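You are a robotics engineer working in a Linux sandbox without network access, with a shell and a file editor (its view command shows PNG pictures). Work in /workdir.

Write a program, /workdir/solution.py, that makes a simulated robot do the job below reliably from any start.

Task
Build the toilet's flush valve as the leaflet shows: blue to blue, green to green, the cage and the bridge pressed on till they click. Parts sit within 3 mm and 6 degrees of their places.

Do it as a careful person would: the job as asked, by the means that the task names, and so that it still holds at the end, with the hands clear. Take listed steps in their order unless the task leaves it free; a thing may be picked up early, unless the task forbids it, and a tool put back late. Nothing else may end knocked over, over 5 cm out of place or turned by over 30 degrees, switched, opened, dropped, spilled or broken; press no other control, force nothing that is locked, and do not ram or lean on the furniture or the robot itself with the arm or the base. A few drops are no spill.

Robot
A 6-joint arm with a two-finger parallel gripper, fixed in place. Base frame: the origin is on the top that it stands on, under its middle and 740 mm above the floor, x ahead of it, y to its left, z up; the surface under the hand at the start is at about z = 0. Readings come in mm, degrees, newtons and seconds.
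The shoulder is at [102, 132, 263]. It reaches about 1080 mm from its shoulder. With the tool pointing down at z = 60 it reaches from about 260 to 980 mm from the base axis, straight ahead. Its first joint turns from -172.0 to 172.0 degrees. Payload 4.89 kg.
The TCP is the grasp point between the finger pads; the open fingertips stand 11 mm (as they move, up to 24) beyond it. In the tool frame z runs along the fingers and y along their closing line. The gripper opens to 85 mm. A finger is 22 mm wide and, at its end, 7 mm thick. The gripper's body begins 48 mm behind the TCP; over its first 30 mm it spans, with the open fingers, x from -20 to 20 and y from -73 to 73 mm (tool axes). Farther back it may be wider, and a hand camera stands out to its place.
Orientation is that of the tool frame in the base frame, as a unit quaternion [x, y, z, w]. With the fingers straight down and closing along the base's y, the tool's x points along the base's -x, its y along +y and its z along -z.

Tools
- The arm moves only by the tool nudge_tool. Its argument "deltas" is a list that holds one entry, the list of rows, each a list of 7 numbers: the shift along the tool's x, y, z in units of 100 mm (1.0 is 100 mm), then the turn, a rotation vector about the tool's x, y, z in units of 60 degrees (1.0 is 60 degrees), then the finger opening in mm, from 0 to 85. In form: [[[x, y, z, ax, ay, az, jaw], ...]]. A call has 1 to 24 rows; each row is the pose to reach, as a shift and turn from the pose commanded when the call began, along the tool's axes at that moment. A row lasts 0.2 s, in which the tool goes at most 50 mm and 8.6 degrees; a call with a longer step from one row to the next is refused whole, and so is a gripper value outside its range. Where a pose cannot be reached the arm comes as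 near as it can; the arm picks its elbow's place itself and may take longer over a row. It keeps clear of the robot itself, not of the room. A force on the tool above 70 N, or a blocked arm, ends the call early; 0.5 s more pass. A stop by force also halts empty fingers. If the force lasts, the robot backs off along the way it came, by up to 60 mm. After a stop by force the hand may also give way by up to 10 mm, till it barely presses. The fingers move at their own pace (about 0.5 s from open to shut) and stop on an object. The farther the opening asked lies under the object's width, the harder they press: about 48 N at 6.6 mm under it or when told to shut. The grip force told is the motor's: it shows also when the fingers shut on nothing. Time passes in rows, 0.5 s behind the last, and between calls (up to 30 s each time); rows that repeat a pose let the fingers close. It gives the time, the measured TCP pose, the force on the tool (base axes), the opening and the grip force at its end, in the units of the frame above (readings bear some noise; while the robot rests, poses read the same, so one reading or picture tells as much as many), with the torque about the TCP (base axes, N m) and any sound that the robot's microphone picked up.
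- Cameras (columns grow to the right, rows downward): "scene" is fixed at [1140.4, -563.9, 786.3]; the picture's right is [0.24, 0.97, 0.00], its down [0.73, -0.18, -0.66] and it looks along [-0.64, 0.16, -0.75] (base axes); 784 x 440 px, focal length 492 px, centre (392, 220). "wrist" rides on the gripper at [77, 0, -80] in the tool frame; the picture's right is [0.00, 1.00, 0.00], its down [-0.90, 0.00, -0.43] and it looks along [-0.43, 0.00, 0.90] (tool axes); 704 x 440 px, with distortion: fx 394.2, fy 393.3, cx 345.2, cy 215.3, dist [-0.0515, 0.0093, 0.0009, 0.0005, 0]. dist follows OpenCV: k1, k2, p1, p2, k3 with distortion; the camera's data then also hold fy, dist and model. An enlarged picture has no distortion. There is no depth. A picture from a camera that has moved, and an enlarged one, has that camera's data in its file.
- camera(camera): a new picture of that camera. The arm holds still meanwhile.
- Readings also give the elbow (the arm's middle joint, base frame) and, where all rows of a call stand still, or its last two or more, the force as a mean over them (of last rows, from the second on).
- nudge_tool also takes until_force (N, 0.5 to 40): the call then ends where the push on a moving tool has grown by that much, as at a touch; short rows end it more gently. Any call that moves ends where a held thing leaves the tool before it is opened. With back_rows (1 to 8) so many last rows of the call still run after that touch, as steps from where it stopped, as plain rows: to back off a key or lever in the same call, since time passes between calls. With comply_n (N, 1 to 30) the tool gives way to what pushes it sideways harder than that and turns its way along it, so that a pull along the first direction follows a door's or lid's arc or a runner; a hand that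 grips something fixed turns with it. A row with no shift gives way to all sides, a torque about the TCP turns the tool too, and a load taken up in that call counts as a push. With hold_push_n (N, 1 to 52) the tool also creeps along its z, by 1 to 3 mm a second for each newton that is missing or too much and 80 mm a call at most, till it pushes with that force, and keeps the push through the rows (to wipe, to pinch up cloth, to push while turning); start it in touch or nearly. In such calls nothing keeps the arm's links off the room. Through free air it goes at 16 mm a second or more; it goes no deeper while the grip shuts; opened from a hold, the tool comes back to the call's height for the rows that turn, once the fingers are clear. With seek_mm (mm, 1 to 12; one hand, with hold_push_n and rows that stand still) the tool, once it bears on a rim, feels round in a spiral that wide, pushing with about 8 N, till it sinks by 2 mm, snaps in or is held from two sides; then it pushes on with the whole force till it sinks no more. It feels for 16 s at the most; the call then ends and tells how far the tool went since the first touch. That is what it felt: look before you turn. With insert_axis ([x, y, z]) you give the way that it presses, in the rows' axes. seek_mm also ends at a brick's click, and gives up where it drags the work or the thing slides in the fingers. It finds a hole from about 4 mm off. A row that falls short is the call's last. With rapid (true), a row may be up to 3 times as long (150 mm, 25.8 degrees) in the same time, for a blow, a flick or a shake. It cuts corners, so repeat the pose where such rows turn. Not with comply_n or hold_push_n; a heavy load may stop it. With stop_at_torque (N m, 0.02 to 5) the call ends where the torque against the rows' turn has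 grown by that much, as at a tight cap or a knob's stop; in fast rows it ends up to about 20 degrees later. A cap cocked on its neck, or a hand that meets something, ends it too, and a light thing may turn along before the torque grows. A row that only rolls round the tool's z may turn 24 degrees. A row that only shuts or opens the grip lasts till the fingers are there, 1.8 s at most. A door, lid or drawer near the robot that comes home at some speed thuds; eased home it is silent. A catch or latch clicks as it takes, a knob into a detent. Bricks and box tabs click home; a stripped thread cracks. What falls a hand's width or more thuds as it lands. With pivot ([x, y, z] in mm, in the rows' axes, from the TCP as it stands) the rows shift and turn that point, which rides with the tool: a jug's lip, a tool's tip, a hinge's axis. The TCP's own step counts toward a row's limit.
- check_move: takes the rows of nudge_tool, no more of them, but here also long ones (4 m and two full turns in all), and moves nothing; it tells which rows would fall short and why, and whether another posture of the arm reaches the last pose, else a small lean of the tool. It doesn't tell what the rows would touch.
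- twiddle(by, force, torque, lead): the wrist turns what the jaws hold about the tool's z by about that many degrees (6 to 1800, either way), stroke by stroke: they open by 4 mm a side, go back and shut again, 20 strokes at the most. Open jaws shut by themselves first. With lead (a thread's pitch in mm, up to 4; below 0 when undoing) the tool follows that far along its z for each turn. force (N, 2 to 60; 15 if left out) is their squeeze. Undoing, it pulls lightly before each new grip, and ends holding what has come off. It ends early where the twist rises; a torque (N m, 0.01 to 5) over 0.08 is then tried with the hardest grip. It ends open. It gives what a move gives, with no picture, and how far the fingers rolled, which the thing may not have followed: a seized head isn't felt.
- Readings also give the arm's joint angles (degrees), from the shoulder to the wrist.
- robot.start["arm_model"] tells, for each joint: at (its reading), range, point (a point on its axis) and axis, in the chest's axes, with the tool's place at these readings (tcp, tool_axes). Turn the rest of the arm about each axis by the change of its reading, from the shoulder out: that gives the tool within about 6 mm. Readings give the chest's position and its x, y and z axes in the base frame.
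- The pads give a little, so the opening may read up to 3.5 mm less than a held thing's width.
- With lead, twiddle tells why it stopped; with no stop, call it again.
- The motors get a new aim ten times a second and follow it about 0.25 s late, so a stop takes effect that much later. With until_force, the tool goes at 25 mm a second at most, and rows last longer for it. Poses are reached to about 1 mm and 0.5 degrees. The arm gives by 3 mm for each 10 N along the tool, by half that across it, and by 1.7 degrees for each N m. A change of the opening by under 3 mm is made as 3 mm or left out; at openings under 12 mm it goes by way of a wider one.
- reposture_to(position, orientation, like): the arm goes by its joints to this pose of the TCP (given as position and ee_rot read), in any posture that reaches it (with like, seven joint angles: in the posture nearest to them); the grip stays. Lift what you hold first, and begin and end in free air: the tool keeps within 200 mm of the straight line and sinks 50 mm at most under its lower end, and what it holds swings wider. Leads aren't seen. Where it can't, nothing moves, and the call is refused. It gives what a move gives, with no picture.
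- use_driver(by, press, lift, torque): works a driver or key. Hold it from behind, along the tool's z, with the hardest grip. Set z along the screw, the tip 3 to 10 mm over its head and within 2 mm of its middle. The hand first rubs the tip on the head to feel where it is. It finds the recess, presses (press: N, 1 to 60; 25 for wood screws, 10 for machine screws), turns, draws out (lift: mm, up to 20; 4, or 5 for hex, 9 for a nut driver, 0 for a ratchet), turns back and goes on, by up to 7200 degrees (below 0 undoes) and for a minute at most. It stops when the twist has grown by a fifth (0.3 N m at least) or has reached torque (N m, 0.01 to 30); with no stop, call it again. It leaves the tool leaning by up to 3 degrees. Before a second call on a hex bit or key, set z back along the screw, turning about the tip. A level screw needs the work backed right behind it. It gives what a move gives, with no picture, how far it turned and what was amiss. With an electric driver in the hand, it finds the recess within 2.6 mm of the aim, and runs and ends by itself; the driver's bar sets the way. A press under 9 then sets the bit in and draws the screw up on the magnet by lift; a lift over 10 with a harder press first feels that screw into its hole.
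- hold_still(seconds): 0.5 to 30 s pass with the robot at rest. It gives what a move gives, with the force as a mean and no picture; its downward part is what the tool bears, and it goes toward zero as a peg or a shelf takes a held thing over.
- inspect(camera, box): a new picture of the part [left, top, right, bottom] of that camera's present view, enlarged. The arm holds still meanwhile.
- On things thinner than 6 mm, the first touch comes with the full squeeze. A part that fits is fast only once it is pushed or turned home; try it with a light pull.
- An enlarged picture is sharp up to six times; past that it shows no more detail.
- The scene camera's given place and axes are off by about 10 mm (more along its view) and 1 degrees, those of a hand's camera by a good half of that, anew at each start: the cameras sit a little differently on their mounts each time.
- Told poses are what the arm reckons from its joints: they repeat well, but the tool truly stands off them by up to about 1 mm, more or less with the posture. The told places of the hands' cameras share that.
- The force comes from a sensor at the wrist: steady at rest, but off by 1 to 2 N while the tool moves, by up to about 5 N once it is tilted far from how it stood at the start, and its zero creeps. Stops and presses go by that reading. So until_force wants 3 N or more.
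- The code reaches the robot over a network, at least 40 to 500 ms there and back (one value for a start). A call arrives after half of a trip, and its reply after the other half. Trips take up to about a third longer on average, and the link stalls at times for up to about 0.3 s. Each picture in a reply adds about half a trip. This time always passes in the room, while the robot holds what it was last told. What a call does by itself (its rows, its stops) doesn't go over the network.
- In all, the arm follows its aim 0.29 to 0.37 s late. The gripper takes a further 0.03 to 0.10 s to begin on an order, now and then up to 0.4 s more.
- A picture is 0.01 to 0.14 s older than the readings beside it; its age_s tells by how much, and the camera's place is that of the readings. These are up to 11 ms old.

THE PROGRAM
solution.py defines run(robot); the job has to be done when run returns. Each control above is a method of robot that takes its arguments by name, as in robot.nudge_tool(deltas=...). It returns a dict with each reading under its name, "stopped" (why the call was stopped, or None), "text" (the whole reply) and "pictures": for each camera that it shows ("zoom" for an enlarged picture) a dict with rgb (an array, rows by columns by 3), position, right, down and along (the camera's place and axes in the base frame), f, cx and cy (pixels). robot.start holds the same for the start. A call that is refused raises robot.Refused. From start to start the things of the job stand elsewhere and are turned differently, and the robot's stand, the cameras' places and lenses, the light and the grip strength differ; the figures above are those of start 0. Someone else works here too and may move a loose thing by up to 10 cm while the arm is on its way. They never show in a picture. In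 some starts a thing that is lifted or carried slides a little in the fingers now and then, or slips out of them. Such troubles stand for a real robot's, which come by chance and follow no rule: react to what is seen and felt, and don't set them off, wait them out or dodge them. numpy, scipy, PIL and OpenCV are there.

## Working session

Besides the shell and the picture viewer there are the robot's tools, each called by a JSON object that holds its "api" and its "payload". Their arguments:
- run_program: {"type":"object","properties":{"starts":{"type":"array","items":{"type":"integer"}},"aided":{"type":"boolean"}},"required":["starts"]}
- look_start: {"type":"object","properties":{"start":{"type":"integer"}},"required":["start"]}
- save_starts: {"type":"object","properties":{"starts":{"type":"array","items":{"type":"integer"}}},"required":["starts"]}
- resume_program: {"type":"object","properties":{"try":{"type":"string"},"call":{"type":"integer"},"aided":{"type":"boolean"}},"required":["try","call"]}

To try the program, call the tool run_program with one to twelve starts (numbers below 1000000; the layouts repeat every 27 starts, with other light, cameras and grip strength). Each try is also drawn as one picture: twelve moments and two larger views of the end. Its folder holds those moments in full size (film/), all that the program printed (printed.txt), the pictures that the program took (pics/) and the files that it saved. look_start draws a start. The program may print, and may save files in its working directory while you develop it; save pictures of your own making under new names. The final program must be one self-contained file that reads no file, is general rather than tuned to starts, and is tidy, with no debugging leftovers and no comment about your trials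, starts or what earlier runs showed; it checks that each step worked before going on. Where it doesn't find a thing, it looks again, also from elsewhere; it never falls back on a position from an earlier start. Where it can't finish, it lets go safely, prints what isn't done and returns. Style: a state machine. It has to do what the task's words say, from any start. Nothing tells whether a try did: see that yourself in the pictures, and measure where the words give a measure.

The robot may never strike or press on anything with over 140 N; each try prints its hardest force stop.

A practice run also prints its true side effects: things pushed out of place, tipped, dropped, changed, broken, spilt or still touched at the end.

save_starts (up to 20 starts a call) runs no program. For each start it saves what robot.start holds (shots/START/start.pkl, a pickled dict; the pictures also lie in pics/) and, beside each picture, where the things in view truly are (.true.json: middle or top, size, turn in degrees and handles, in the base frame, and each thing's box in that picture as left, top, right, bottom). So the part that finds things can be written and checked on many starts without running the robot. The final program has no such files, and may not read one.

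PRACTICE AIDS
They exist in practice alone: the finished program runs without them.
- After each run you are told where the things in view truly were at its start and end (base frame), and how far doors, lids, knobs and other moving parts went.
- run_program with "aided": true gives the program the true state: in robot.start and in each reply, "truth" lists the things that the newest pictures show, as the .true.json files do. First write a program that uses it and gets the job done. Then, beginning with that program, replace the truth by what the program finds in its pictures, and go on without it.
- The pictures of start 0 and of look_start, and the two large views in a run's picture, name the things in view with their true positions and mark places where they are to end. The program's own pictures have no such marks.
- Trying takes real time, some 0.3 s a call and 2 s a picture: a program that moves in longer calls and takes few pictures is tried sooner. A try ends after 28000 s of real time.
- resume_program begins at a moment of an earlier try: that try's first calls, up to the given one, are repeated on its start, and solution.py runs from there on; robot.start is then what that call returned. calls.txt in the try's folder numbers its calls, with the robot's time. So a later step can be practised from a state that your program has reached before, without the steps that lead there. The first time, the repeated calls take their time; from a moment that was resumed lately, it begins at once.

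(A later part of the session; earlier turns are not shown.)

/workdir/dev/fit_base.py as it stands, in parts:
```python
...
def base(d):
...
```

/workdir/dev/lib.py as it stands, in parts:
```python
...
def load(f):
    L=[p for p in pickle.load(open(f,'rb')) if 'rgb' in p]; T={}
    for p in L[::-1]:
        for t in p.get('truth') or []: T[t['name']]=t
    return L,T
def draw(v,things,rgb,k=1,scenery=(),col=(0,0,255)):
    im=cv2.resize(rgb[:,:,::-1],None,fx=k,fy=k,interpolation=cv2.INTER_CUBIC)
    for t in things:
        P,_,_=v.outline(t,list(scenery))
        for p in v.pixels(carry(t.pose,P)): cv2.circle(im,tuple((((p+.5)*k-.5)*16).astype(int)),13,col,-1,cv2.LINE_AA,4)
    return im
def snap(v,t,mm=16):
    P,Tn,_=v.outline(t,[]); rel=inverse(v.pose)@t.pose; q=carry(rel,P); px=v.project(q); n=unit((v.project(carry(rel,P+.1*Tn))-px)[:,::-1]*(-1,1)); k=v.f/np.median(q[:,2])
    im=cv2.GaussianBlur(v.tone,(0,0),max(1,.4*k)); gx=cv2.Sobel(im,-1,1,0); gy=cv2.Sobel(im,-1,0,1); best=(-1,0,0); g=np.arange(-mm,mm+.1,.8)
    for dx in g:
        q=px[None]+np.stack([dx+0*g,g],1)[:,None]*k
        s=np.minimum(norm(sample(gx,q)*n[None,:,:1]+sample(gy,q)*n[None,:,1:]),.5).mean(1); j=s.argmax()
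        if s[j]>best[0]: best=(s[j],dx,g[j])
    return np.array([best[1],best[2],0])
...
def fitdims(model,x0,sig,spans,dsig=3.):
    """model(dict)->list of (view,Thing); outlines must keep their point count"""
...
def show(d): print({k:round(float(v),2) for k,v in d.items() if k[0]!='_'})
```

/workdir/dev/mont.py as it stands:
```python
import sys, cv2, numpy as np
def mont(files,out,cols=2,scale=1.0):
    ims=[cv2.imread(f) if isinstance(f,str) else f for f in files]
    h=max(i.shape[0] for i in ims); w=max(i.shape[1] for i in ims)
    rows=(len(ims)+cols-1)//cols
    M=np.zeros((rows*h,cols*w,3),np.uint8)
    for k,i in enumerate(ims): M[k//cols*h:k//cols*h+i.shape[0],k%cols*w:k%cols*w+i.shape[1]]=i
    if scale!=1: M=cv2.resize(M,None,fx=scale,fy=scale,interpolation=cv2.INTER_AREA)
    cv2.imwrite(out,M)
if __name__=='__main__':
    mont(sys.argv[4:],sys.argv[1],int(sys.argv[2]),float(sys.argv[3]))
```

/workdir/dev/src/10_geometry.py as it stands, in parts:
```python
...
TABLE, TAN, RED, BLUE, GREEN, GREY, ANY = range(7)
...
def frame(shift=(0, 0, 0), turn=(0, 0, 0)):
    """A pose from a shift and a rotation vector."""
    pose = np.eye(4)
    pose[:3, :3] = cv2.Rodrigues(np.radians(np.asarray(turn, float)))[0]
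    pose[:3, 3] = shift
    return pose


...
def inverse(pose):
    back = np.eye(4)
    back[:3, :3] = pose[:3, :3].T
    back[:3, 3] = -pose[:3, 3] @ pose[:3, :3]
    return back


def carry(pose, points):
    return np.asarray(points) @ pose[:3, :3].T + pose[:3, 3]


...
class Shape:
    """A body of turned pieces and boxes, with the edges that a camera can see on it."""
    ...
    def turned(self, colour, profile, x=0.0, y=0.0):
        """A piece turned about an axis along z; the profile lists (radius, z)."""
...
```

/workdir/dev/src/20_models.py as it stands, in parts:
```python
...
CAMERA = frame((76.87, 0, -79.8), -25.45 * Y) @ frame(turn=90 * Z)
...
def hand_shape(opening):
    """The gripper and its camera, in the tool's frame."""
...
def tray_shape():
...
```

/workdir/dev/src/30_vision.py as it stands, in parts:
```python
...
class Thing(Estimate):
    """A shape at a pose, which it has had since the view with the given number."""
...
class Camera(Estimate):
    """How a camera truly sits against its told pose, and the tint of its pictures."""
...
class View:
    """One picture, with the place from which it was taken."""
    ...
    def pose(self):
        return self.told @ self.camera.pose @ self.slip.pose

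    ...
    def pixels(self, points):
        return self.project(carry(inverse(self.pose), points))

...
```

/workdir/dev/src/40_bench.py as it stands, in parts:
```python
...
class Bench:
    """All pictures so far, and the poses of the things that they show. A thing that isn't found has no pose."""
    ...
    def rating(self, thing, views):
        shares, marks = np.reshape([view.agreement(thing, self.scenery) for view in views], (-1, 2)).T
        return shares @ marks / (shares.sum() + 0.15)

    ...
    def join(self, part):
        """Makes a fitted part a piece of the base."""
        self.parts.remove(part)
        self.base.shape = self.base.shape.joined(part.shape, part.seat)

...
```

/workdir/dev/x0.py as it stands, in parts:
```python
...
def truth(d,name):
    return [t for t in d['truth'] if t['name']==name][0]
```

{"api": "run_program", "payload": {"starts": [7,0], "aided": true}}

```text
start 7: the program ran to its end; ended at 208 s after 72 calls; force stops 0; side effects: fv seal is still touched; picture: runs/012_start7/film.png
truly, at the start (base frame, mm): flush valve base middle [280.0, -524.0, 63.0], turned 4.0 degrees; valve seal middle [254.0, -373.0, 9.0], turned -86.0 degrees; overflow tube middle [314.0, -257.0, 42.0], turned -57.0 degrees; blue float middle [257.0, -800.0, 18.0], turned 127.0 degrees; green float middle [322.0, -740.0, 18.0], turned -20.0 degrees; large flush button middle [315.0, -837.0, 26.0], turned -91.0 degrees; small flush button middle [390.0, -790.0, 22.0], turned -172.0 degrees; valve cage middle [364.0, -370.0, 47.0], turned -86.0 degrees; button bridge middle [493.0, -821.0, 27.0], turned -160.0 degrees; valve body tray middle [300.0, -325.0, 9.0], turned -86.0 degrees; flush valve leaflet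 middle [572.0, -534.0, 133.0], turned -90.0 degrees; valve top tray middle [321.0, -777.0, 11.0], turned -91.0 degrees
truly, at the end (base frame, mm): flush valve base middle [280.0, -524.0, 63.0], turned 4.0 degrees; valve seal middle [280.0, -524.0, 109.0], turned -118.0 degrees; overflow tube middle [314.0, -257.0, 42.0], turned -57.0 degrees; blue float middle [257.0, -800.0, 18.0], turned 127.0 degrees; green float middle [322.0, -740.0, 18.0], turned -20.0 degrees; large flush button middle [315.0, -837.0, 26.0], turned -91.0 degrees; small flush button middle [390.0, -790.0, 22.0], turned -172.0 degrees; valve cage middle [363.0, -370.0, 47.0], turned -86.0 degrees; button bridge middle [493.0, -821.0, 27.0], turned -160.0 degrees; valve body tray middle [300.0, -324.0, 9.0], turned -86.0 degrees; flush valve leaflet middle [572.0, -534.0, 133.0], turned -90.0 degrees; valve top tray middle [321.0, -777.0, 11.0], turned -91.0 degrees
CRASH TypeError("can't multiply sequence by non-int of type 'numpy.bool'")

start 0: the program ran to its end; ended at 459 s after 153 calls; force stops 0; side effects: none; picture: runs/012_start0/film.png
truly, at the start (base frame, mm): flush valve base middle [568.0, -443.0, 63.0], turned 63.0 degrees; valve seal middle [708.0, -674.0, 9.0], turned 161.0 degrees; overflow tube middle [774.0, -630.0, 42.0], turned -66.0 degrees; blue float middle [431.0, -305.0, 18.0], turned -111.0 degrees; green float middle [375.0, -379.0, 18.0], turned 108.0 degrees; large flush button middle [277.0, -287.0, 22.0], turned -95.0 degrees; small flush button middle [293.0, -363.0, 22.0], turned 70.0 degrees; valve cage middle [601.0, -650.0, 47.0], turned 135.0 degrees; button bridge middle [321.0, -143.0, 29.0], turned -44.0 degrees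; valve top tray middle [347.0, -311.0, 11.0], turned 135.0 degrees
truly, at the end (base frame, mm): flush valve base middle [566.0, -444.0, 63.0], turned 63.0 degrees; valve seal middle [566.0, -444.0, 35.0], turned -153.0 degrees; overflow tube middle [566.0, -444.0, 64.0], turned 13.0 degrees; blue float middle [538.0, -496.0, 54.0], turned -134.0 degrees; green float middle [375.0, -379.0, 18.0], turned 108.0 degrees; large flush button middle [277.0, -287.0, 22.0], turned -95.0 degrees; small flush button middle [293.0, -363.0, 22.0], turned 70.0 degrees; valve cage middle [566.0, -444.0, 61.0], turned 137.0 degrees; button bridge middle [321.0, -143.0, 29.0], turned -44.0 degrees; flush valve leaflet middle [393.0, -714.0, 133.0], turned 133.0 degrees; valve body tray middle [679.0, -643.0, 9.0], turned 135.0 degrees; valve top tray middle [347.0, -311.0, 11.0], turned 135.0 degrees
Not done: the blue float is not fitted; the green float is not fitted; the bridge is not fitted; the blue button is not fitted; the green button is not fitted
```

```bash
cd /workdir; cut -c1-170 runs/012_start0/trace.txt; head -50 runs/012_start7/trace.txt | cut -c1-170
```

```text
   0.0 #1 v0 survey [seal] cpu5 at [447.5, 18.1, 279.7] w85.1
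  23.3 #8 v3 calibrate [seal] cpu4 at [603.9, -436.1, 265.2] w85.1
  35.2 #12 v5 take_stock [seal] cpu19 at [392.0, -339.1, 255.2] w85.1
  35.2 #12 v5 decide [seal] cpu3 at [392.0, -339.1, 255.2] w85.1 cost66 lean9 open70 
  61.4 #14 v6 approach [seal] cpu1 at [713.9, -674.8, 122.2] w70.4 cost70 lean8 open62 
      track seal share1.00 [-0.1, 0.3, 0.4] mark0.85
  74.5 #18 v6 grasp [seal] cpu0 at [713.7, -676.5, 130.0] w45.5
  74.5 #18 v6 decide [seal] cpu0 at [713.7, -676.5, 130.0] w45.5 cost70 lean8 open62 
  77.7 #19 v6 bring [seal] cpu0 at [573.3, -442.6, 173.0] w45.5 cost21 lean8 open56 fit
  79.3 #20 v6 slipped [seal] cpu0 at [573.3, -442.7, 173.0] w56.3
      #20 None | thud F[0.3, -0.3, -0.1]
  79.3 #20 v6 decide [seal] cpu0 at [573.3, -442.7, 173.0] w56.3 cost21 lean8 open56 fit
  81.5 #22 v7 check [seal] cpu1 at [568.0, -455.5, 169.8] w56.3
      track base share0.84 [-0.1, 0.2, 0.0] mark0.77 fresh
      off [0.7, -0.4, 0.5] tilt0.4 r0.75 base0.66
  81.5 #22 v7 tick_off [overflow tube] cpu0 at [568.0, -455.5, 169.8] w56.3
  81.5 #22 v7 decide [overflow tube] cpu1 at [568.0, -455.5, 169.8] w56.3 cost40 lean16 open46 
  86.4 #24 v8 approach [overflow tube] cpu2 at [769.3, -629.4, 128.8] w46.4 cost41 lean16 open46 
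      track overflow tube share1.00 [0.0, 0.0, 0.3] mark0.73
  98.1 #27 v8 grasp [overflow tube] cpu0 at [770.4, -629.3, 171.2] w23.5
  98.1 #27 v8 decide [overflow tube] cpu0 at [770.4, -629.3, 171.2] w23.5 cost41 lean16 open46 
 102.3 #28 v8 bring [overflow tube] cpu0 at [567.1, -447.2, 213.6] w23.5 cost23 lean16 open32 fit
 109.8 #31 v9 align [overflow tube] cpu0 at [566.7, -446.2, 112.4] w23.5 cost19 lean16 open32 fit
      held [-0.1, -0.1, -0.5] [0.2, 0.3, -0.0] share0.88 mark0.67
      track base share0.56 [-0.0, 0.0, -0.0] mark0.76 fresh
 109.8 #32 v10 align [overflow tube] cpu0 at [566.8, -447.0, 112.6] w23.5 cost18 lean16 open32 fit
      held [0.2, -0.3, -0.2] [-0.2, -0.1, -0.0] share0.89 mark0.69
      track base share0.44 [0.1, 0.0, -0.0] mark0.76 fresh
 113.4 #33 v10 insert [overflow tube] cpu0 at [567.1, -446.9, 93.5] w23.5
 117.3 #35 v10 release [overflow tube] cpu0 at [567.1, -447.1, 171.8] w32.8
 117.3 #35 v10 decide [overflow tube] cpu0 at [567.1, -447.1, 171.8] w32.8 cost18 lean16 open32 fit
 120.2 #37 v11 check [overflow tube] cpu1 at [593.3, -434.6, 196.7] w32.3
      track base share0.73 [-0.0, -0.2, -0.0] mark0.74 fresh
      off [1.0, -0.8, 1.7] tilt0.2 r0.62 base0.63
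 120.2 #37 v11 tick_off [cage] cpu0 at [593.3, -434.6, 196.7] w32.3
 120.2 #37 v11 decide [cage] cpu1 at [593.3, -434.6, 196.7] w32.3 cost18 lean0 open79 
 125.3 #39 v12 approach [cage] cpu2 at [601.8, -650.4, 119.2] w79.6 cost17 lean0 open79 
      track cage share1.00 [0.2, 0.0, 0.0] mark0.64
 135.4 #42 v12 grasp [cage] cpu0 at [601.2, -650.0, 185.9] w56.3
 135.4 #42 v12 decide [cage] cpu0 at [601.2, -650.0, 185.9] w56.3 cost17 lean0 open79 
 139.3 #43 v12 bring [cage] cpu0 at [567.5, -443.8, 226.6] w56.3 cost10 lean0 open65 fit
 143.4 #45 v13 align [cage] cpu1 at [568.5, -444.3, 187.7] w56.3 cost8 lean0 open65 fit
      held [0.1, -0.7, 0.4] [-0.3, -0.4, -0.0] share0.94 mark0.60
      track base share0.69 [0.1, 0.0, -0.0] mark0.75 fresh
 143.4 #46 v14 align [cage] cpu1 at [568.8, -444.8, 188.0] w56.3 cost8 lean1 open65 fit
      held [-0.1, -0.1, 0.2] [-0.1, -0.1, 0.0] share0.94 mark0.62
      track base share0.65 [-0.0, 0.0, -0.0] mark0.74 fresh
 152.3 #48 v14 insert [cage] cpu0 at [567.8, -443.8, 99.9] w56.3
      #48 stopped in row 10: the force on the tool changed by as much as was asked; the commanded po | None F[0.2, 0.2, 1.2]
 156.1 #50 v14 release [cage] cpu0 at [567.7, -443.9, 164.0] w65.1
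 165.6 #54 v14 press [cage] cpu0 at [568.1, -444.1, 147.4] w34.3
      #52 stopped in row 12: the force on the tool changed by as much as was asked; the commanded po | None F[0.2, 0.2, 1.3]
      #53 None | snap F[-2.3, 5.3, 26.3]
      #54 stopped in row 3: the held thing left the tool; the commanded pose is now the measured one | None F[-0.4, -0.1, 0.0]
 165.6 #54 v14 decide [cage] cpu0 at [568.1, -444.1, 147.4] w34.3 cost6 lean0 openNone 
 168.4 #56 v15 check [cage] cpu1 at [579.1, -419.5, 193.8] w34.3
      track base share0.49 [-0.1, -0.1, -0.0] mark0.75 fresh
      off [-0.2, -0.1, -1.4] tilt0.2 r0.61 base0.57
 168.4 #56 v15 tick_off [blue float] cpu0 at [579.1, -419.5, 193.8] w34.3
 168.4 #56 v15 decide [blue float] cpu2 at [579.1, -419.5, 193.8] w34.3 cost32 lean1 open59 
 174.7 #58 v16 approach [blue float] cpu1 at [431.5, -306.5, 124.6] w59.6 cost31 lean0 open59 
      track blue float share1.00 [0.1, -0.0, -0.0] mark0.77
 186.6 #61 v16 grasp [blue float] cpu0 at [431.0, -304.1, 143.4] w37.6
 186.6 #61 v16 decide [blue float] cpu0 at [431.0, -304.1, 143.4] w37.6 cost31 lean0 open59 
 190.6 #62 v16 bring [blue float] cpu0 at [543.2, -495.3, 184.8] w37.6 cost13 lean0 open45 fit
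 190.6 #63 v17 align [blue float] cpu0 at [543.6, -495.7, 184.8] w37.6 cost12 lean1 open45 fit
      held [-0.5, -0.4, 0.5] [0.3, -0.9, 0.0] share0.93 mark0.76
      track base share0.66 [0.1, 0.2, -0.0] mark0.80 fresh
 198.5 #65 v17 insert [blue float] cpu0 at [542.3, -496.2, 98.6] w37.6
      #65 stopped in row 7: the force on the tool changed by as much as was asked; the commanded pos | None F[0.2, 0.4, 0.2]
 201.6 #66 v17 stuck [blue float] cpu0 at [542.8, -497.0, 178.1] w37.6
 201.6 #67 v18 align [blue float] cpu0 at [543.5, -497.4, 178.1] w37.6 cost12 lean1 open45 fit
      held [-0.2, -0.1, 0.3] [-0.1, -0.0, 0.0] share0.93 mark0.75
      track base share0.66 [-0.2, -0.7, 0.0] mark0.80 fresh
 204.7 #68 v18 insert [blue float] cpu0 at [541.9, -497.1, 162.2] w37.6
      #68 stopped in row 8: the force on the tool changed by as much as was asked; the commanded pos | None F[-0.1, -0.2, -0.2]
 214.6 #70 v18 stuck [blue float] cpu0 at [542.6, -496.5, 79.7] w37.6
      #70 stopped in row 3: the force on the tool changed by as much as was asked; the commanded pos | None F[0.2, -0.3, 0.6]
 218.3 #72 v18 release [blue float] cpu0 at [542.5, -496.5, 168.2] w45.5
 218.3 #72 v18 decide [blue float] cpu0 at [542.5, -496.5, 168.2] w45.5 cost12 lean1 open45 fit
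 222.3 #74 v19 check [blue float] cpu1 at [540.1, -470.5, 187.2] w45.5
      track base share0.81 [-0.4, 0.0, 0.0] mark0.74 fresh
      off [1.6, 1.6, 3.7] tilt0.7 r0.65 base0.63
 222.3 #74 v19 press [blue float] cpu0 at [540.1, -470.5, 187.2] w45.5
 222.3 #74 v19 decide [blue float] cpu0 at [540.1, -470.5, 187.2] w45.5
 228.3 #76 v20 check [blue float] cpu1 at [516.0, -499.4, 187.4] w45.5
      track base share0.79 [0.4, -0.2, -0.0] mark0.75 fresh
      off [-1.3, 1.5, 4.0] tilt0.8 r0.71 base0.63
 228.3 #76 v20 press [blue float] cpu0 at [516.0, -499.4, 187.4] w45.5
 228.3 #76 v20 decide [blue float] cpu0 at [516.0, -499.4, 187.4] w45.5
 234.4 #78 v21 check [blue float] cpu1 at [539.8, -470.3, 186.7] w45.5
      track base share0.82 [-0.4, 0.2, -0.0] mark0.73 fresh
      off [1.5, 1.3, 3.2] tilt0.7 r0.64 base0.62
 234.4 #78 v21 press [blue float] cpu0 at [539.8, -470.3, 186.7] w45.5
 234.4 #78 v21 decide [blue float] cpu0 at [539.8, -470.3, 186.7] w45.5
 240.4 #80 v22 check [blue float] cpu1 at [515.9, -499.5, 186.9] w45.5
      track base share0.79 [0.2, -0.5, -0.0] mark0.74 fresh
      off [-1.3, 1.5, 4.0] tilt0.6 r0.72 base0.62
 240.4 #80 v22 decide [blue float] cpu3 at [515.9, -499.5, 186.9] w45.5 cost38 lean1 open59 
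 246.7 #82 v23 approach [blue float] cpu1 at [540.2, -498.0, 125.0] w59.6 cost35 lean0 open59 
      track blue float share0.88 [2.2, 1.1, -3.6] mark0.76
 256.5 #85 v23 grasp [blue float] cpu0 at [542.5, -496.9, 143.7] w38.1
 256.5 #85 v23 decide [blue float] cpu0 at [542.5, -496.9, 143.7] w38.1 cost35 lean0 open59 
 259.5 #86 v23 bring [blue float] cpu0 at [542.6, -496.4, 184.0] w38.1 cost11 lean0 open45 fit
 259.5 #87 v24 align [blue float] cpu0 at [543.0, -496.7, 184.1] w38.1 cost12 lean0 open45 fit
      held [-0.5, -0.4, 1.2] [0.2, -0.1, 0.0] share0.93 mark0.81
      track base share0.58 [0.3, 0.2, -0.0] mark0.74 fresh
 268.7 #89 v24 insert [blue float] cpu0 at [542.3, -496.4, 78.6] w38.1
      #89 stopped in row 12: the force on the tool changed by as much as was asked; the commanded po | None F[0.0, -1.4, 0.7]
 272.5 #91 v24 release [blue float] cpu0 at [542.3, -496.4, 168.1] w44.9
 272.5 #91 v24 decide [blue float] cpu0 at [542.3, -496.4, 168.1] w44.9 cost12 lean0 open45 fit
 277.9 #93 v25 check [blue float] cpu1 at [533.2, -471.8, 187.1] w44.9
      track base share0.84 [-0.4, 0.4, -0.0] mark0.75 fresh
      off [1.4, 1.8, 3.2] tilt0.7 r0.68 base0.64
 277.9 #93 v25 decide [blue float] cpu2 at [533.2, -471.8, 187.1] w44.9 cost39 lean1 open59 
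 286.4 #95 v26 approach [blue float] cpu1 at [540.8, -494.5, 124.7] w59.6 cost35 lean1 open59 
      track blue float share0.59 [1.4, -1.0, -1.6] mark0.73
 295.0 #98 v26 grasp [blue float] cpu0 at [541.9, -495.4, 142.9] w28.8
      #98 stopped in row 9: the held thing left the tool; the commanded pose is now the measured one | None F[-0.3, -0.2, 0.2]
 298.1 #100 v26 slipped [blue float] cpu0 at [541.7, -495.4, 168.6] w45.5
 298.1 #100 v26 decide [blue float] cpu0 at [541.7, -495.4, 168.6] w45.5 cost35 lean1 open59 
 302.6 #102 v27 check [blue float] cpu1 at [527.4, -475.1, 186.5] w45.1
      track base share0.83 [-0.3, -0.3, -0.0] mark0.76 fresh
      off [0.1, 2.0, 3.3] tilt0.2 r0.70 base0.64
 302.6 #102 v27 decide [blue float] cpu2 at [527.4, -475.1, 186.5] w45.1 cost40 lean0 open59 
 311.3 #104 v28 approach [blue float] cpu1 at [539.9, -496.0, 124.5] w59.2 cost35 lean0 open59 
      track blue float share0.86 [2.0, -1.6, -3.2] mark0.73
 320.6 #107 v28 grasp [blue float] cpu0 at [541.8, -496.6, 143.4] w38.1
 320.6 #107 v28 decide [blue float] cpu0 at [541.8, -496.6, 143.4] w38.1 cost35 lean0 open59 
 323.5 #108 v28 bring [blue float] cpu0 at [541.8, -496.9, 184.7] w37.2 cost11 lean0 open45 fit
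 323.5 #109 v29 align [blue float] cpu0 at [542.0, -497.1, 184.8] w37.2 cost19 lean0 open45 fit
      held [-1.5, -0.5, 2.3] [0.2, -0.3, 0.0] share0.92 mark0.79
      track base share0.58 [0.3, 0.0, -0.0] mark0.74 fresh
 332.5 #111 v29 insert [blue float] cpu0 at [542.0, -495.1, 83.3] w37.2
      #111 stopped in row 12: the force on the tool changed by as much as was asked; the commanded po | None F[-0.2, -1.2, -0.4]
 335.9 #112 v29 stuck [blue float] cpu0 at [542.0, -494.4, 176.3] w37.2
 335.9 #113 v30 align [blue float] cpu0 at [541.8, -494.7, 176.3] w37.2 cost19 lean0 open45 fit
      held [-0.0, 0.0, -0.0] [0.0, 0.0, 0.0] share0.92 mark0.79
      track base share0.54 [-0.6, 0.3, -0.0] mark0.76 fresh
 341.7 #114 v30 insert [blue float] cpu0 at [542.0, -494.7, 114.0] w37.2
      #114 stopped in row 21: the force on the tool changed by as much as was asked; the commanded po | None F[-0.2, -0.9, -0.4]
 350.5 #116 v30 stuck [blue float] cpu0 at [540.1, -495.0, 78.1] w37.2
      #115 stopped in row 3: it sank and bears again, or is held from two sides; the commanded pose i | None F[-2.1, -0.5, 0.2]
      #116 stopped in row 2: the force on the tool changed by as much as was asked; the commanded pos | None F[-0.1, 0.1, 0.1]
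 354.2 #118 v30 release [blue float] cpu0 at [540.2, -494.6, 168.0] w45.1
 354.2 #118 v30 decide [blue float] cpu0 at [540.2, -494.6, 168.0] w45.1 cost19 lean0 open45 fit
 359.3 #120 v31 check [blue float] cpu1 at [526.4, -475.6, 186.5] w45.1
      track base share0.83 [-1.4, 0.3, -0.0] mark0.76 fresh
      off [0.1, 1.8, 4.1] tilt0.3 r0.70 base0.65
 359.3 #120 v31 decide [blue float] cpu3 at [526.4, -475.6, 186.5] w45.1 cost40 lean0 open59 
 370.1 #123 v32 approach [blue float] cpu1 at [537.5, -495.1, 124.1] w59.2 cost35 lean0 open59 
      track blue float share0.86 [2.4, -1.8, -4.2] mark0.77
 379.8 #126 v32 grasp [blue float] cpu0 at [539.4, -496.1, 144.1] w38.1
 379.8 #126 v32 decide [blue float] cpu0 at [539.4, -496.1, 144.1] w38.1 cost35 lean0 open59 
 383.2 #127 v32 bring [blue float] cpu0 at [539.6, -495.9, 184.8] w38.1 cost11 lean0 open45 fit
 383.2 #128 v33 align [blue float] cpu1 at [539.6, -496.2, 184.7] w38.1 cost12 lean0 open45 fit
      held [-1.1, -0.5, 1.8] [0.2, -0.0, 0.0] share0.92 mark0.80
      track base share0.58 [0.3, -0.4, -0.0] mark0.75 fresh
 387.7 #129 v33 insert [blue float] cpu0 at [539.3, -495.0, 145.4] w38.1
      #129 stopped in row 14: the force on the tool changed by as much as was asked; the commanded po | None F[-0.1, -1.0, -0.8]
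 389.5 #130 v33 stuck [blue float] cpu0 at [539.4, -494.8, 176.4] w38.1
 389.5 #131 v34 align [blue float] cpu0 at [539.7, -495.0, 176.0] w38.1 cost19 lean0 open45 fit
      held [-0.3, -0.1, 0.3] [0.0, 0.2, -0.0] share0.91 mark0.80
      track base share0.53 [-0.0, -0.2, -0.0] mark0.73 fresh
 394.5 #132 v34 insert [blue float] cpu0 at [539.4, -495.3, 128.1] w38.1
      #132 stopped in row 17: the force on the tool changed by as much as was asked; the commanded po | None F[0.1, -0.8, -0.1]
 407.5 #134 v34 stuck [blue float] cpu0 at [538.4, -496.7, 78.5] w38.1
      #133 stopped in row 3: it sank and bears again, or is held from two sides; the commanded pose i | None F[-0.2, 0.1, 0.4]
      #134 stopped in row 2: the force on the tool changed by as much as was asked; the commanded pos | None F[-0.1, -0.1, 0.4]
 411.4 #136 v34 release [blue float] cpu0 at [538.3, -496.2, 168.0] w44.9
 411.4 #136 v34 decide [blue float] cpu0 at [538.3, -496.2, 168.0] w44.9 cost19 lean0 open45 fit
 416.9 #138 v35 check [blue float] cpu1 at [529.8, -471.5, 187.0] w44.9
      track base share0.84 [-0.5, 0.4, -0.0] mark0.75 fresh
      off [0.0, 2.3, 4.0] tilt0.6 r0.66 base0.64
 416.9 #138 v35 decide [blue float] cpu3 at [529.8, -471.5, 187.0] w44.9 cost39 lean1 open59 
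 425.4 #140 v36 approach [blue float] cpu1 at [536.8, -495.0, 124.8] w58.7 cost35 lean1 open59 
      track blue float share0.63 [1.8, -1.2, -2.7] mark0.75
 434.8 #143 v36 grasp [blue float] cpu0 at [538.5, -494.4, 142.7] w37.2
 434.8 #143 v36 decide [blue float] cpu0 at [538.5, -494.4, 142.7] w37.2 cost35 lean1 open59 
 438.0 #144 v36 bring [blue float] cpu0 at [539.0, -495.9, 184.6] w37.2 cost11 lean0 open45 fit
 438.0 #145 v37 align [blue float] cpu0 at [539.4, -496.0, 185.0] w37.2 cost12 lean0 open45 fit
      held [-0.6, -0.6, -0.2] [-0.3, -0.3, 0.0] share0.93 mark0.73
      track base share0.64 [0.2, 0.2, -0.0] mark0.80 fresh
 442.7 #146 v37 insert [blue float] cpu0 at [538.6, -495.7, 136.9] w37.2
      #146 stopped in row 16: the force on the tool changed by as much as was asked; the commanded po | None F[0.0, 0.3, 0.0]
 445.0 #147 v37 stuck [blue float] cpu0 at [538.4, -495.9, 178.8] w37.2
 445.0 #148 v38 align [blue float] cpu0 at [538.4, -496.3, 178.8] w37.2 cost13 lean1 open45 fit
      held [-0.4, -0.1, -0.0] [-0.1, 1.1, -0.0] share0.93 mark0.74
      track base share0.63 [-0.5, -0.1, -0.0] mark0.79 fresh
 458.6 #153 v38 give_up [blue float] cpu0 at [537.5, -495.9, 249.6] w59.2
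 455.7 #152 v38 put_back [blue float] cpu0 at [538.1, -495.6, 123.8] w59.2
 458.6 #153 v38 finish [blue float] cpu0 at [537.5, -495.9, 249.6] w59.2
   0.0 #1 v0 survey [seal] cpu5 at [271.5, -518.0, 259.3] w85.1
  17.1 #7 v3 calibrate [seal] cpu4 at [305.2, -552.6, 265.9] w85.1
  28.3 #11 v5 take_stock [seal] cpu18 at [336.4, -328.8, 243.3] w85.1
  28.3 #11 v5 decide [seal] cpu1 at [336.4, -328.8, 243.3] w85.1 cost31 lean1 open70 
  50.8 #13 v6 approach [seal] cpu1 at [253.4, -372.5, 121.5] w70.4 cost29 lean2 open70 
      track seal share0.94 [-0.2, -0.3, -0.1] mark0.81
  61.6 #17 v6 grasp [seal] cpu0 at [253.4, -373.1, 53.6] w45.4
      #17 stopped in row 4: the held thing left the tool; the commanded pose is now the measured one | None F[-0.2, -0.1, -0.3]
  65.4 #19 v6 slipped [seal] cpu0 at [253.5, -373.1, 125.3] w56.3
  65.4 #19 v6 decide [seal] cpu0 at [253.5, -373.1, 125.3] w56.3 cost29 lean2 open70 
  70.1 #21 v7 search [seal] cpu1 at [283.9, -334.7, 264.9] w56.3
  70.1 #21 v7 decide [seal] cpu1 at [283.9, -334.7, 264.9] w56.3 cost32 lean2 open70 
  74.6 #23 v8 approach [seal] cpu3 at [253.2, -372.9, 121.5] w70.4 cost41 lean8 open70 
      track seal share0.92 [0.7, 0.1, -0.2] mark0.77
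  98.2 #29 v8 grasp [seal] cpu0 at [253.6, -372.2, 131.1] w45.4
 100.0 #30 v8 slipped [seal] cpu0 at [253.6, -372.2, 131.0] w56.3
 100.0 #30 v8 decide [seal] cpu0 at [253.6, -372.2, 131.0] w56.3 cost41 lean8 open70 
 102.4 #32 v9 search [seal] cpu1 at [262.1, -369.7, 269.9] w56.3
 102.4 #32 v9 decide [seal] cpu1 at [262.1, -369.7, 269.9] w56.3 cost32 lean4 open70 
 107.0 #34 v10 approach [seal] cpu2 at [254.6, -372.8, 122.5] w70.4 cost33 lean2 open70 
      track seal share0.91 [0.0, 0.4, -1.8] mark0.82
 121.0 #38 v10 grasp [seal] cpu0 at [254.6, -370.7, 128.8] w45.4
 122.7 #39 v10 slipped [seal] cpu0 at [254.6, -370.7, 128.7] w56.3
 122.7 #39 v10 decide [seal] cpu0 at [254.6, -370.7, 128.7] w56.3 cost33 lean2 open70 
 127.4 #41 v11 search [seal] cpu1 at [215.0, -341.6, 265.0] w56.3
 127.4 #41 v11 decide [seal] cpu1 at [215.0, -341.6, 265.0] w56.3 cost33 lean4 open70 
 132.3 #43 v12 approach [seal] cpu1 at [254.1, -372.2, 123.9] w70.4 cost30 lean4 open70 
      track seal share0.90 [0.3, 0.1, -1.3] mark0.80
 143.5 #47 v12 grasp [seal] cpu0 at [251.1, -370.2, 53.6] w45.4
      #47 stopped in row 4: the held thing left the tool; the commanded pose is now the measured one | None F[-0.4, -0.2, 0.0]
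 147.1 #49 v12 slipped [seal] cpu0 at [251.1, -370.3, 125.5] w56.3
 147.1 #49 v12 decide [seal] cpu0 at [251.1, -370.3, 125.5] w56.3 cost30 lean4 open70 
 151.1 #51 v13 search [seal] cpu1 at [271.9, -326.2, 264.5] w56.3
 151.1 #51 v13 decide [seal] cpu1 at [271.9, -326.2, 264.5] w56.3 cost31 lean1 open70 
 155.7 #53 v14 approach [seal] cpu4 at [253.0, -371.5, 122.0] w70.4 cost44 lean2 open70 
      track seal share0.91 [0.4, 0.5, 0.3] mark0.74
 171.1 #57 v14 grasp [seal] cpu0 at [254.5, -370.7, 131.6] w44.8
 171.1 #57 v14 decide [seal] cpu0 at [254.5, -370.7, 131.6] w44.8 cost44 lean2 open70 
 173.5 #58 v14 bring [seal] cpu0 at [277.3, -525.9, 167.9] w44.8 cost30 lean8 open56 fit
 180.8 #61 v15 align [seal] cpu0 at [283.3, -521.4, 76.5] w44.8 cost14 lean4 open56 fit
      held [3.8, -0.0, -12.3] [0.7, 4.4, -0.0] share1.00 mark0.73
      track base share0.83 [-0.3, -0.0, -0.0] mark0.74 fresh
 180.8 #62 v16 align [seal] cpu0 at [283.1, -521.1, 76.9] w44.8 cost13 lean3 open56 fit
      held [-0.2, -0.0, 0.2] [0.1, 0.8, 0.0] share1.00 mark0.76
      track base share0.70 [0.1, -0.3, -0.0] mark0.71 fresh
 183.8 #63 v16 insert [seal] cpu0 at [283.3, -522.6, 62.6] w44.8
 188.0 #65 v16 release [seal] cpu0 at [283.6, -522.7, 167.1] w56.3
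 188.0 #65 v16 decide [seal] cpu0 at [283.6, -522.7, 167.1] w56.3 cost13 lean3 open56 fit
 190.1 #67 v17 check [seal] cpu1 at [275.9, -522.8, 158.5] w56.3
      track base share0.83 [-0.1, 0.3, -0.0] mark0.74 fresh
```

```bash
cd /workdir; cat >> dev/lib.py <<'E'
NAMES=dict(zip(['seal','overflow tube','cage','blue float','green float','bridge','blue button','green button','base'],['valve seal','overflow tube','valve cage','blue float','green float','button bridge','large flush button','small flush button','flush valve base']))
class Run:
    """a logged try: .calls, .snaps, .views (numbered as in the trace; .rgb,.truth,.call,.snap,.tool)"""
    def __init__(s,name):
        d=glob.glob(f'/workdir/runs/*{name}')[0] if '/' not in name else name; s.dir=d
        s.calls,s.snaps=pickle.load(open(d+'/log.pkl','rb')); s.cam,s.scam=Camera(),Camera(); s.views=[]; T={}; w=85
        first_call=max([x['call'] for x in s.snaps if x['state']=='survey'])
        start=max(i for i,c in enumerate(s.calls) if c[0]=='camera' and i<=first_call)
        for i,(n,kw,r) in enumerate(s.calls):
            if isinstance(r,str): continue
            w=r.get('grip_width',w); T=dict(T,**{t['name']:t for t in r.get('truth') or []})
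            if n in('inspect','camera') and i>=start:
                p=dict(list(r['pictures'].values())[0]); p['rgb']=cv2.imdecode(p['rgb'],1)
                v=View(p,s.cam if n=='inspect' else s.scam,len(s.views)); v.rgb,v.truth,v.call,v.pic=p['rgb'],T,i,p
                v.snap=next((x for x in s.snaps if x['call']>=i),s.snaps[-1])
                if n=='inspect': v.tool=v.told@inverse(CAMERA); v.hand=[Thing(hand_shape(round(w)),v.tool)]
                s.views.append(v)
        s.cam.pose,s.scam.pose=s.snaps[-1]['cam'],s.snaps[-1]['scam']
    def bench(s,k,before=False):
        """the bench as known after (or before) view k"""
        x=s.views[k].snap
        if before: x=[y for y in s.snaps if y['call']<s.views[k].call][-1]
        b=Bench(); b.wrist_camera,b.scene_camera,b.views,b.settled=s.cam,s.scam,s.views[:k+1],True
        for p in list(b.parts):
            if p.name in x['parts']: p.pose=x['parts'][p.name]
            else: b.join(p)
        b.base.pose,b.leaflet.pose=x['base'],x['leaflet']
        for t,P in zip(b.trays,x['trays']):
            t.pose=P
            if P is not None:
                t.shape=max([(b.rating(Thing(h(Shape()),P),[v for v in s.views[:6] if v.hand]),h) for h in (with_body_holders,with_top_holders)],key=first)[1](tray_shape())
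        return b
    def moves(s,a,b):
        for i in range(a,b+1):
            n,kw,r=s.calls[i]
            if n=='nudge_tool' and not isinstance(r,str): print(i,r['time_s'],len(kw['deltas'][0]),'jaw',kw['deltas'][0][-1][-1],r['position'],r['ft_force'],'w',r['grip_width'],r['grip_force'],str(r['stopped'])[:30],r.get('heard'))
def crop(v,things,c,r=80,k=3,scenery=(),size=400):
    im=draw(v,things,v.rgb,k,scenery); r=int(r*k); x,y=(v.pixels(np.array(c,float))*k).astype(int)
    im=cv2.copyMakeBorder(im,r,r,r,r,cv2.BORDER_CONSTANT); return cv2.resize(im[max(y,0):y+2*r,max(x,0):x+2*r],(size,size),interpolation=cv2.INTER_AREA)
E
cat > tmp/a.py <<'E'
exec(open('/workdir/dev/lib.py').read())
R=Run('012_start0'); R.moves(14,20); print({k:(t.get('size')) for k,t in R.views[5].truth.items()})
Q=Run('012_start7'); Q.moves(14,17); Q.moves(27,29); Q.moves(55,65)
ims=[]
for r,k in ((R,17),(R,19),(R,16),(Q,15)):
    v=r.views[k]; b=r.bench(k); p=b.parts[0]; x=v.snap
    if x['hold'] is not None: p.pose=v.tool@inverse(x['hold'])
    ims.append(crop(v,[p],p.middle,90 if x['hold'] is not None else 55,4,b.scenery))
cv2.imwrite('tmp/v1.png',np.vstack([np.hstack(ims[:2]),np.hstack(ims[2:])]))
E
python3 tmp/a.py
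```

```text
15 67.7 21 jaw 62.0 [713.8, -676.5, 39.4] [0.1, -0.1, 0.2] w 62.5 0.1 None None
16 69.2 3 jaw 62.0 [713.8, -676.6, 29.1] [0.5, -0.1, 0.0] w 62.5 0.0 None None
17 71.1 3 jaw 45.5 [713.8, -676.6, 29.5] [0.6, -0.1, 0.8] w 45.5 1.2 None None
18 74.5 13 jaw 45.5 [713.7, -676.5, 130.0] [0.3, -0.3, -0.5] w 45.5 1.2 None None
19 77.7 11 jaw 45.5 [573.3, -442.6, 173.0] [0.0, 0.2, -0.1] w 45.5 0.5 None None
20 79.3 3 jaw 56.0 [573.3, -442.7, 173.0] [0.3, -0.3, -0.1] w 56.3 0.1 None thud
{'flush valve base': [170.0, 110.0, 126.0], 'valve seal': [48.0, 48.0, 9.0], 'overflow tube': [46.0, 46.0, 76.0], 'blue float': [38.0, 36.0, 28.0], 'green float': [38.0, 36.0, 28.0], 'large flush button': [27.0, 27.0, 35.0], 'small flush button': [19.0, 19.0, 35.0], 'valve cage': [57.0, 57.0, 86.0], 'button bridge': [144.0, 38.0, 36.0], 'valve top tray': [228.0, 268.0, 21.0], 'valve body tray': [228.0, 268.0, 18.0], 'flush valve leaflet': [420.0, 193.0, 265.0], 'thread tape reel': [54.0, 51.0, 15.0]}
14 57.2 21 jaw 70.0 [254.4, -374.3, 32.0] [0.0, -0.4, 0.0] w 70.4 0.0 None None
15 58.5 2 jaw 70.0 [253.7, -373.6, 28.1] [0.2, -0.1, 0.1] w 70.4 0.0 None None
16 60.2 3 jaw 45.5 [253.7, -373.5, 28.0] [0.2, -0.1, 0.1] w 47.4 8.5 None None
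17 61.6 13 jaw 45.5 [253.4, -373.1, 53.6] [-0.2, -0.1, -0.3] w 45.4 0.4 stopped in row 4: the held thi None
27 93.1 2 jaw 70.0 [253.2, -373.3, 28.6] [-0.3, 0.1, 0.1] w 70.4 0.0 None None
28 94.8 3 jaw 45.5 [253.2, -373.4, 28.7] [-0.4, 0.0, 0.3] w 46.7 5.8 None None
29 98.2 13 jaw 45.5 [253.6, -372.2, 131.1] [-0.4, -0.2, -0.2] w 45.4 0.1 None None
55 165.9 2 jaw 70.0 [254.1, -371.3, 27.7] [0.2, -0.2, 0.5] w 70.4 0.1 None None
56 167.6 3 jaw 45.5 [254.1, -371.2, 27.7] [0.3, -0.2, 0.4] w 48.0 13.5 None None
57 171.1 13 jaw 45.5 [254.5, -370.7, 131.6] [-0.2, -0.2, -0.2] w 44.8 1.3 None None
58 173.5 7 jaw 45.5 [277.3, -525.9, 167.9] [-0.5, 0.2, 0.3] w 44.8 1.3 None None
60 179.5 21 jaw 45.5 [282.6, -522.4, 80.9] [-0.1, 0.1, 0.4] w 44.8 0.4 None None
61 180.8 2 jaw 45.5 [283.3, -521.4, 76.5] [0.0, -0.1, 0.4] w 44.8 0.9 None None
63 183.8 7 jaw 45.5 [283.3, -522.6, 62.6] [0.1, 0.1, 0.3] w 44.8 1.3 None None
64 185.5 3 jaw 56.0 [283.4, -522.6, 62.4] [0.2, 0.0, 0.5] w 56.3 0.0 None None
65 188.0 8 jaw 56.0 [283.6, -522.7, 167.1] [-0.1, 0.3, 0.1] w 56.3 0.1 None None
```

View /workdir/tmp/v1.png

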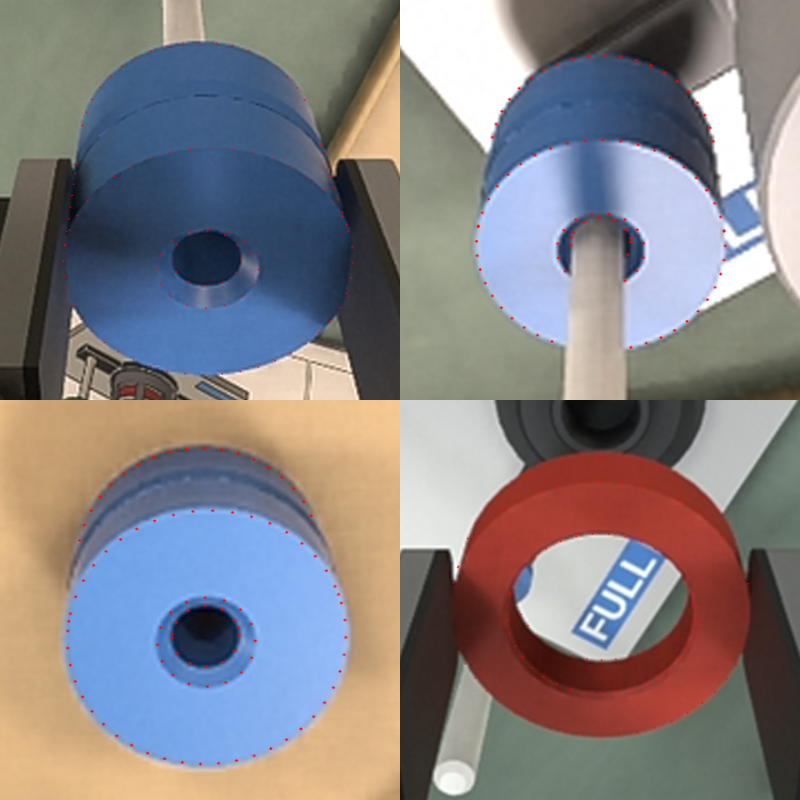

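```bash
cd /workdir; sed -n 51,66p runs/012_start7/trace.txt | cut -c1-150; cat > tmp/a.py <<'E'
exec(open('/workdir/dev/lib.py').read())
R=Run('012_start0')
def fl(d): return Shape().turned(BLUE,[(d['c'],0),(d['r'],0),(d['r'],d['h']),(d['c'],d['h']),(d['i'],d['h']-d['k']),(d['i'],d['k']),(d['c'],0)])
for ks,fix in (((5,16),True),((19,20,21,22),True)):
    b=R.bench(ks[-1]); p=b.parts[0]; P=p.pose if ks[0]==5 else b.base.pose@frame(p.seat)
    def model(d):
        t=Thing(fl(d),frame((d['x'],d['y'],d['z']))); t.scenery=[x for x in b.scenery if x is not p]; return [(R.views[k],t) for k in ks]
    for zs in (0.01,3):
        show(fitdims(model,dict(x=P[0,3],y=P[1,3],z=4 if ks[0]==5 else 40,r=19,h=28,c=6.5,i=4.5,k=2),dict(z=zs,h=.5,k=.3),(1,.7,.5,.4,.3,.3)))
    print(P[:3,3])
Q=Run('012_start7'); v=Q.views[15]; b=Q.bench(15); p=b.parts[0]; print(v.truth['valve seal']['centre'],carry(v.tool@inverse(v.snap['hold']),p.shape.middle),v.tool[:3,3])
for k in (16,17): print(Q.views[k].truth['valve seal'])
E
python3 tmp/a.py
```

```text
      off [0.8, 0.9, 2.1] tilt9.2 r0.72 base0.63
 190.1 #67 v17 decide [seal] cpu4 at [275.9, -522.8, 158.5] w56.3 cost46 lean3 open70 
 196.9 #69 v18 approach [seal] cpu1 at [281.7, -522.9, 122.5] w70.4 cost49 lean2 open62 
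      track seal share0.96 [0.1, -0.2, 0.3] mark0.85
 207.8 #72 v18 grasp [seal] cpu0 at [281.2, -522.2, 130.3] w44.8
      #72 stopped in row 10: the held thing left the tool; the commanded pose is now the measured on | None F[-0.3, -0.2, 0.2]
 207.8 #72 v18 recover [seal] cpu0 at [281.2, -522.2, 130.3] w44.8
Traceback (most recent call last):
  File "solution.py", line 1786, in run
    try: job.run()
         ~~~~~~~^^
  File "solution.py", line 1402, in run
    state = state()
  File "solution.py", line 1760, in state
    try: return fn(self)
                ~~^^^^^^
{'x': 431.4, 'y': -305.46, 'z': 4.0, 'r': 18.97, 'h': 28.39, 'c': 6.5, 'i': 4.52, 'k': 1.97}
{'x': 431.41, 'y': -305.37, 'z': 4.87, 'r': 18.97, 'h': 27.8, 'c': 6.42, 'i': 4.49, 'k': 1.99}
[ 431.29 -305.44    4.3 ]
{'x': 542.69, 'y': -496.23, 'z': 40.0, 'r': 19.06, 'h': 27.88, 'c': 6.54, 'i': 4.54, 'k': 2.58}
{'x': 542.69, 'y': -496.24, 'z': 39.94, 'r': 19.06, 'h': 27.94, 'c': 6.54, 'i': 4.54, 'k': 2.58}
[ 542.48 -496.98   40.  ]
[279.0, -525.0, 145.0] [ 275.7  -526.38  137.8 ] [ 277.06 -525.49  167.77]
{'name': 'valve seal', 'centre': [283.0, -521.0, 54.0], 'size': [48.0, 48.0, 9.0], 'yaw': -113.0, 'tilt': 5, 'foot_top_z': [47.0, 62.0]}
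{'name': 'valve seal', 'centre': [281.0, -523.0, 38.0], 'size': [48.0, 48.0, 9.0], 'yaw': -112.0, 'tilt': 9, 'foot_top_z': [29.0, 47.0]}
```

```bash
cd /workdir; cat > tmp/a.py <<'E'
exec(open('/workdir/dev/lib.py').read())
Q=Run('012_start7'); ims=[]
for k in (15,16):
    v=Q.views[k]; b=Q.bench(k); p=b.parts[0]; P=v.tool@inverse(v.snap['hold']); t=v.truth['valve seal']; print(t,v.pic['age_s'])
    p.pose=frame(np.array(t['centre'])-carry(P,p.shape.middle))@P; print(carry(inverse(v.tool),p.middle))
    ims.append(crop(v,[p,v.hand[0]],p.middle,110,4,[],500))
cv2.imwrite('tmp/v1.png',np.hstack(ims))
L=pickle.load(open('runs/009_start7/log.pkl','rb')); p=[p for p in L if p['name']=='valve seal held'][0]
cv2.imwrite('tmp/a.png',np.hstack([p['rgb'][200:,200:500,::-1],Q.views[15].rgb[200:,200:500,::-1]]))
print([t for t in p['truth'] if 'seal' in t['name']],p['tcp'][:3,3],Q.views[15].tool[:3,3])
E
python3 tmp/a.py; python3 - <<'E'
import cv2,numpy as np
a=cv2.imread('/workdir/tmp/v1.png'); b=cv2.imread('/workdir/tmp/a.png'); cv2.imwrite('/workdir/tmp/v1.png',np.vstack([a,cv2.resize(b,(1000,400))]))
E
```

```text
{'name': 'valve seal', 'centre': [279.0, -525.0, 145.0], 'size': [48.0, 48.0, 9.0], 'yaw': -112.0, 'tilt': 10, 'foot_top_z': [135.0, 155.0]} 0.048
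[-1.34  0.62 22.81]
{'name': 'valve seal', 'centre': [283.0, -521.0, 54.0], 'size': [48.0, 48.0, 9.0], 'yaw': -113.0, 'tilt': 5, 'foot_top_z': [47.0, 62.0]} 0.034
[-1.4   0.14 22.87]
[{'name': 'valve seal', 'centre': [280.0, -524.0, 45.0], 'size': [48.0, 48.0, 9.0], 'yaw': -53.0, 'tilt': 1, 'foot_top_z': [40.0, 50.0]}] [ 279.3 -523.6   66.8] [ 277.06 -525.49  167.77]
```

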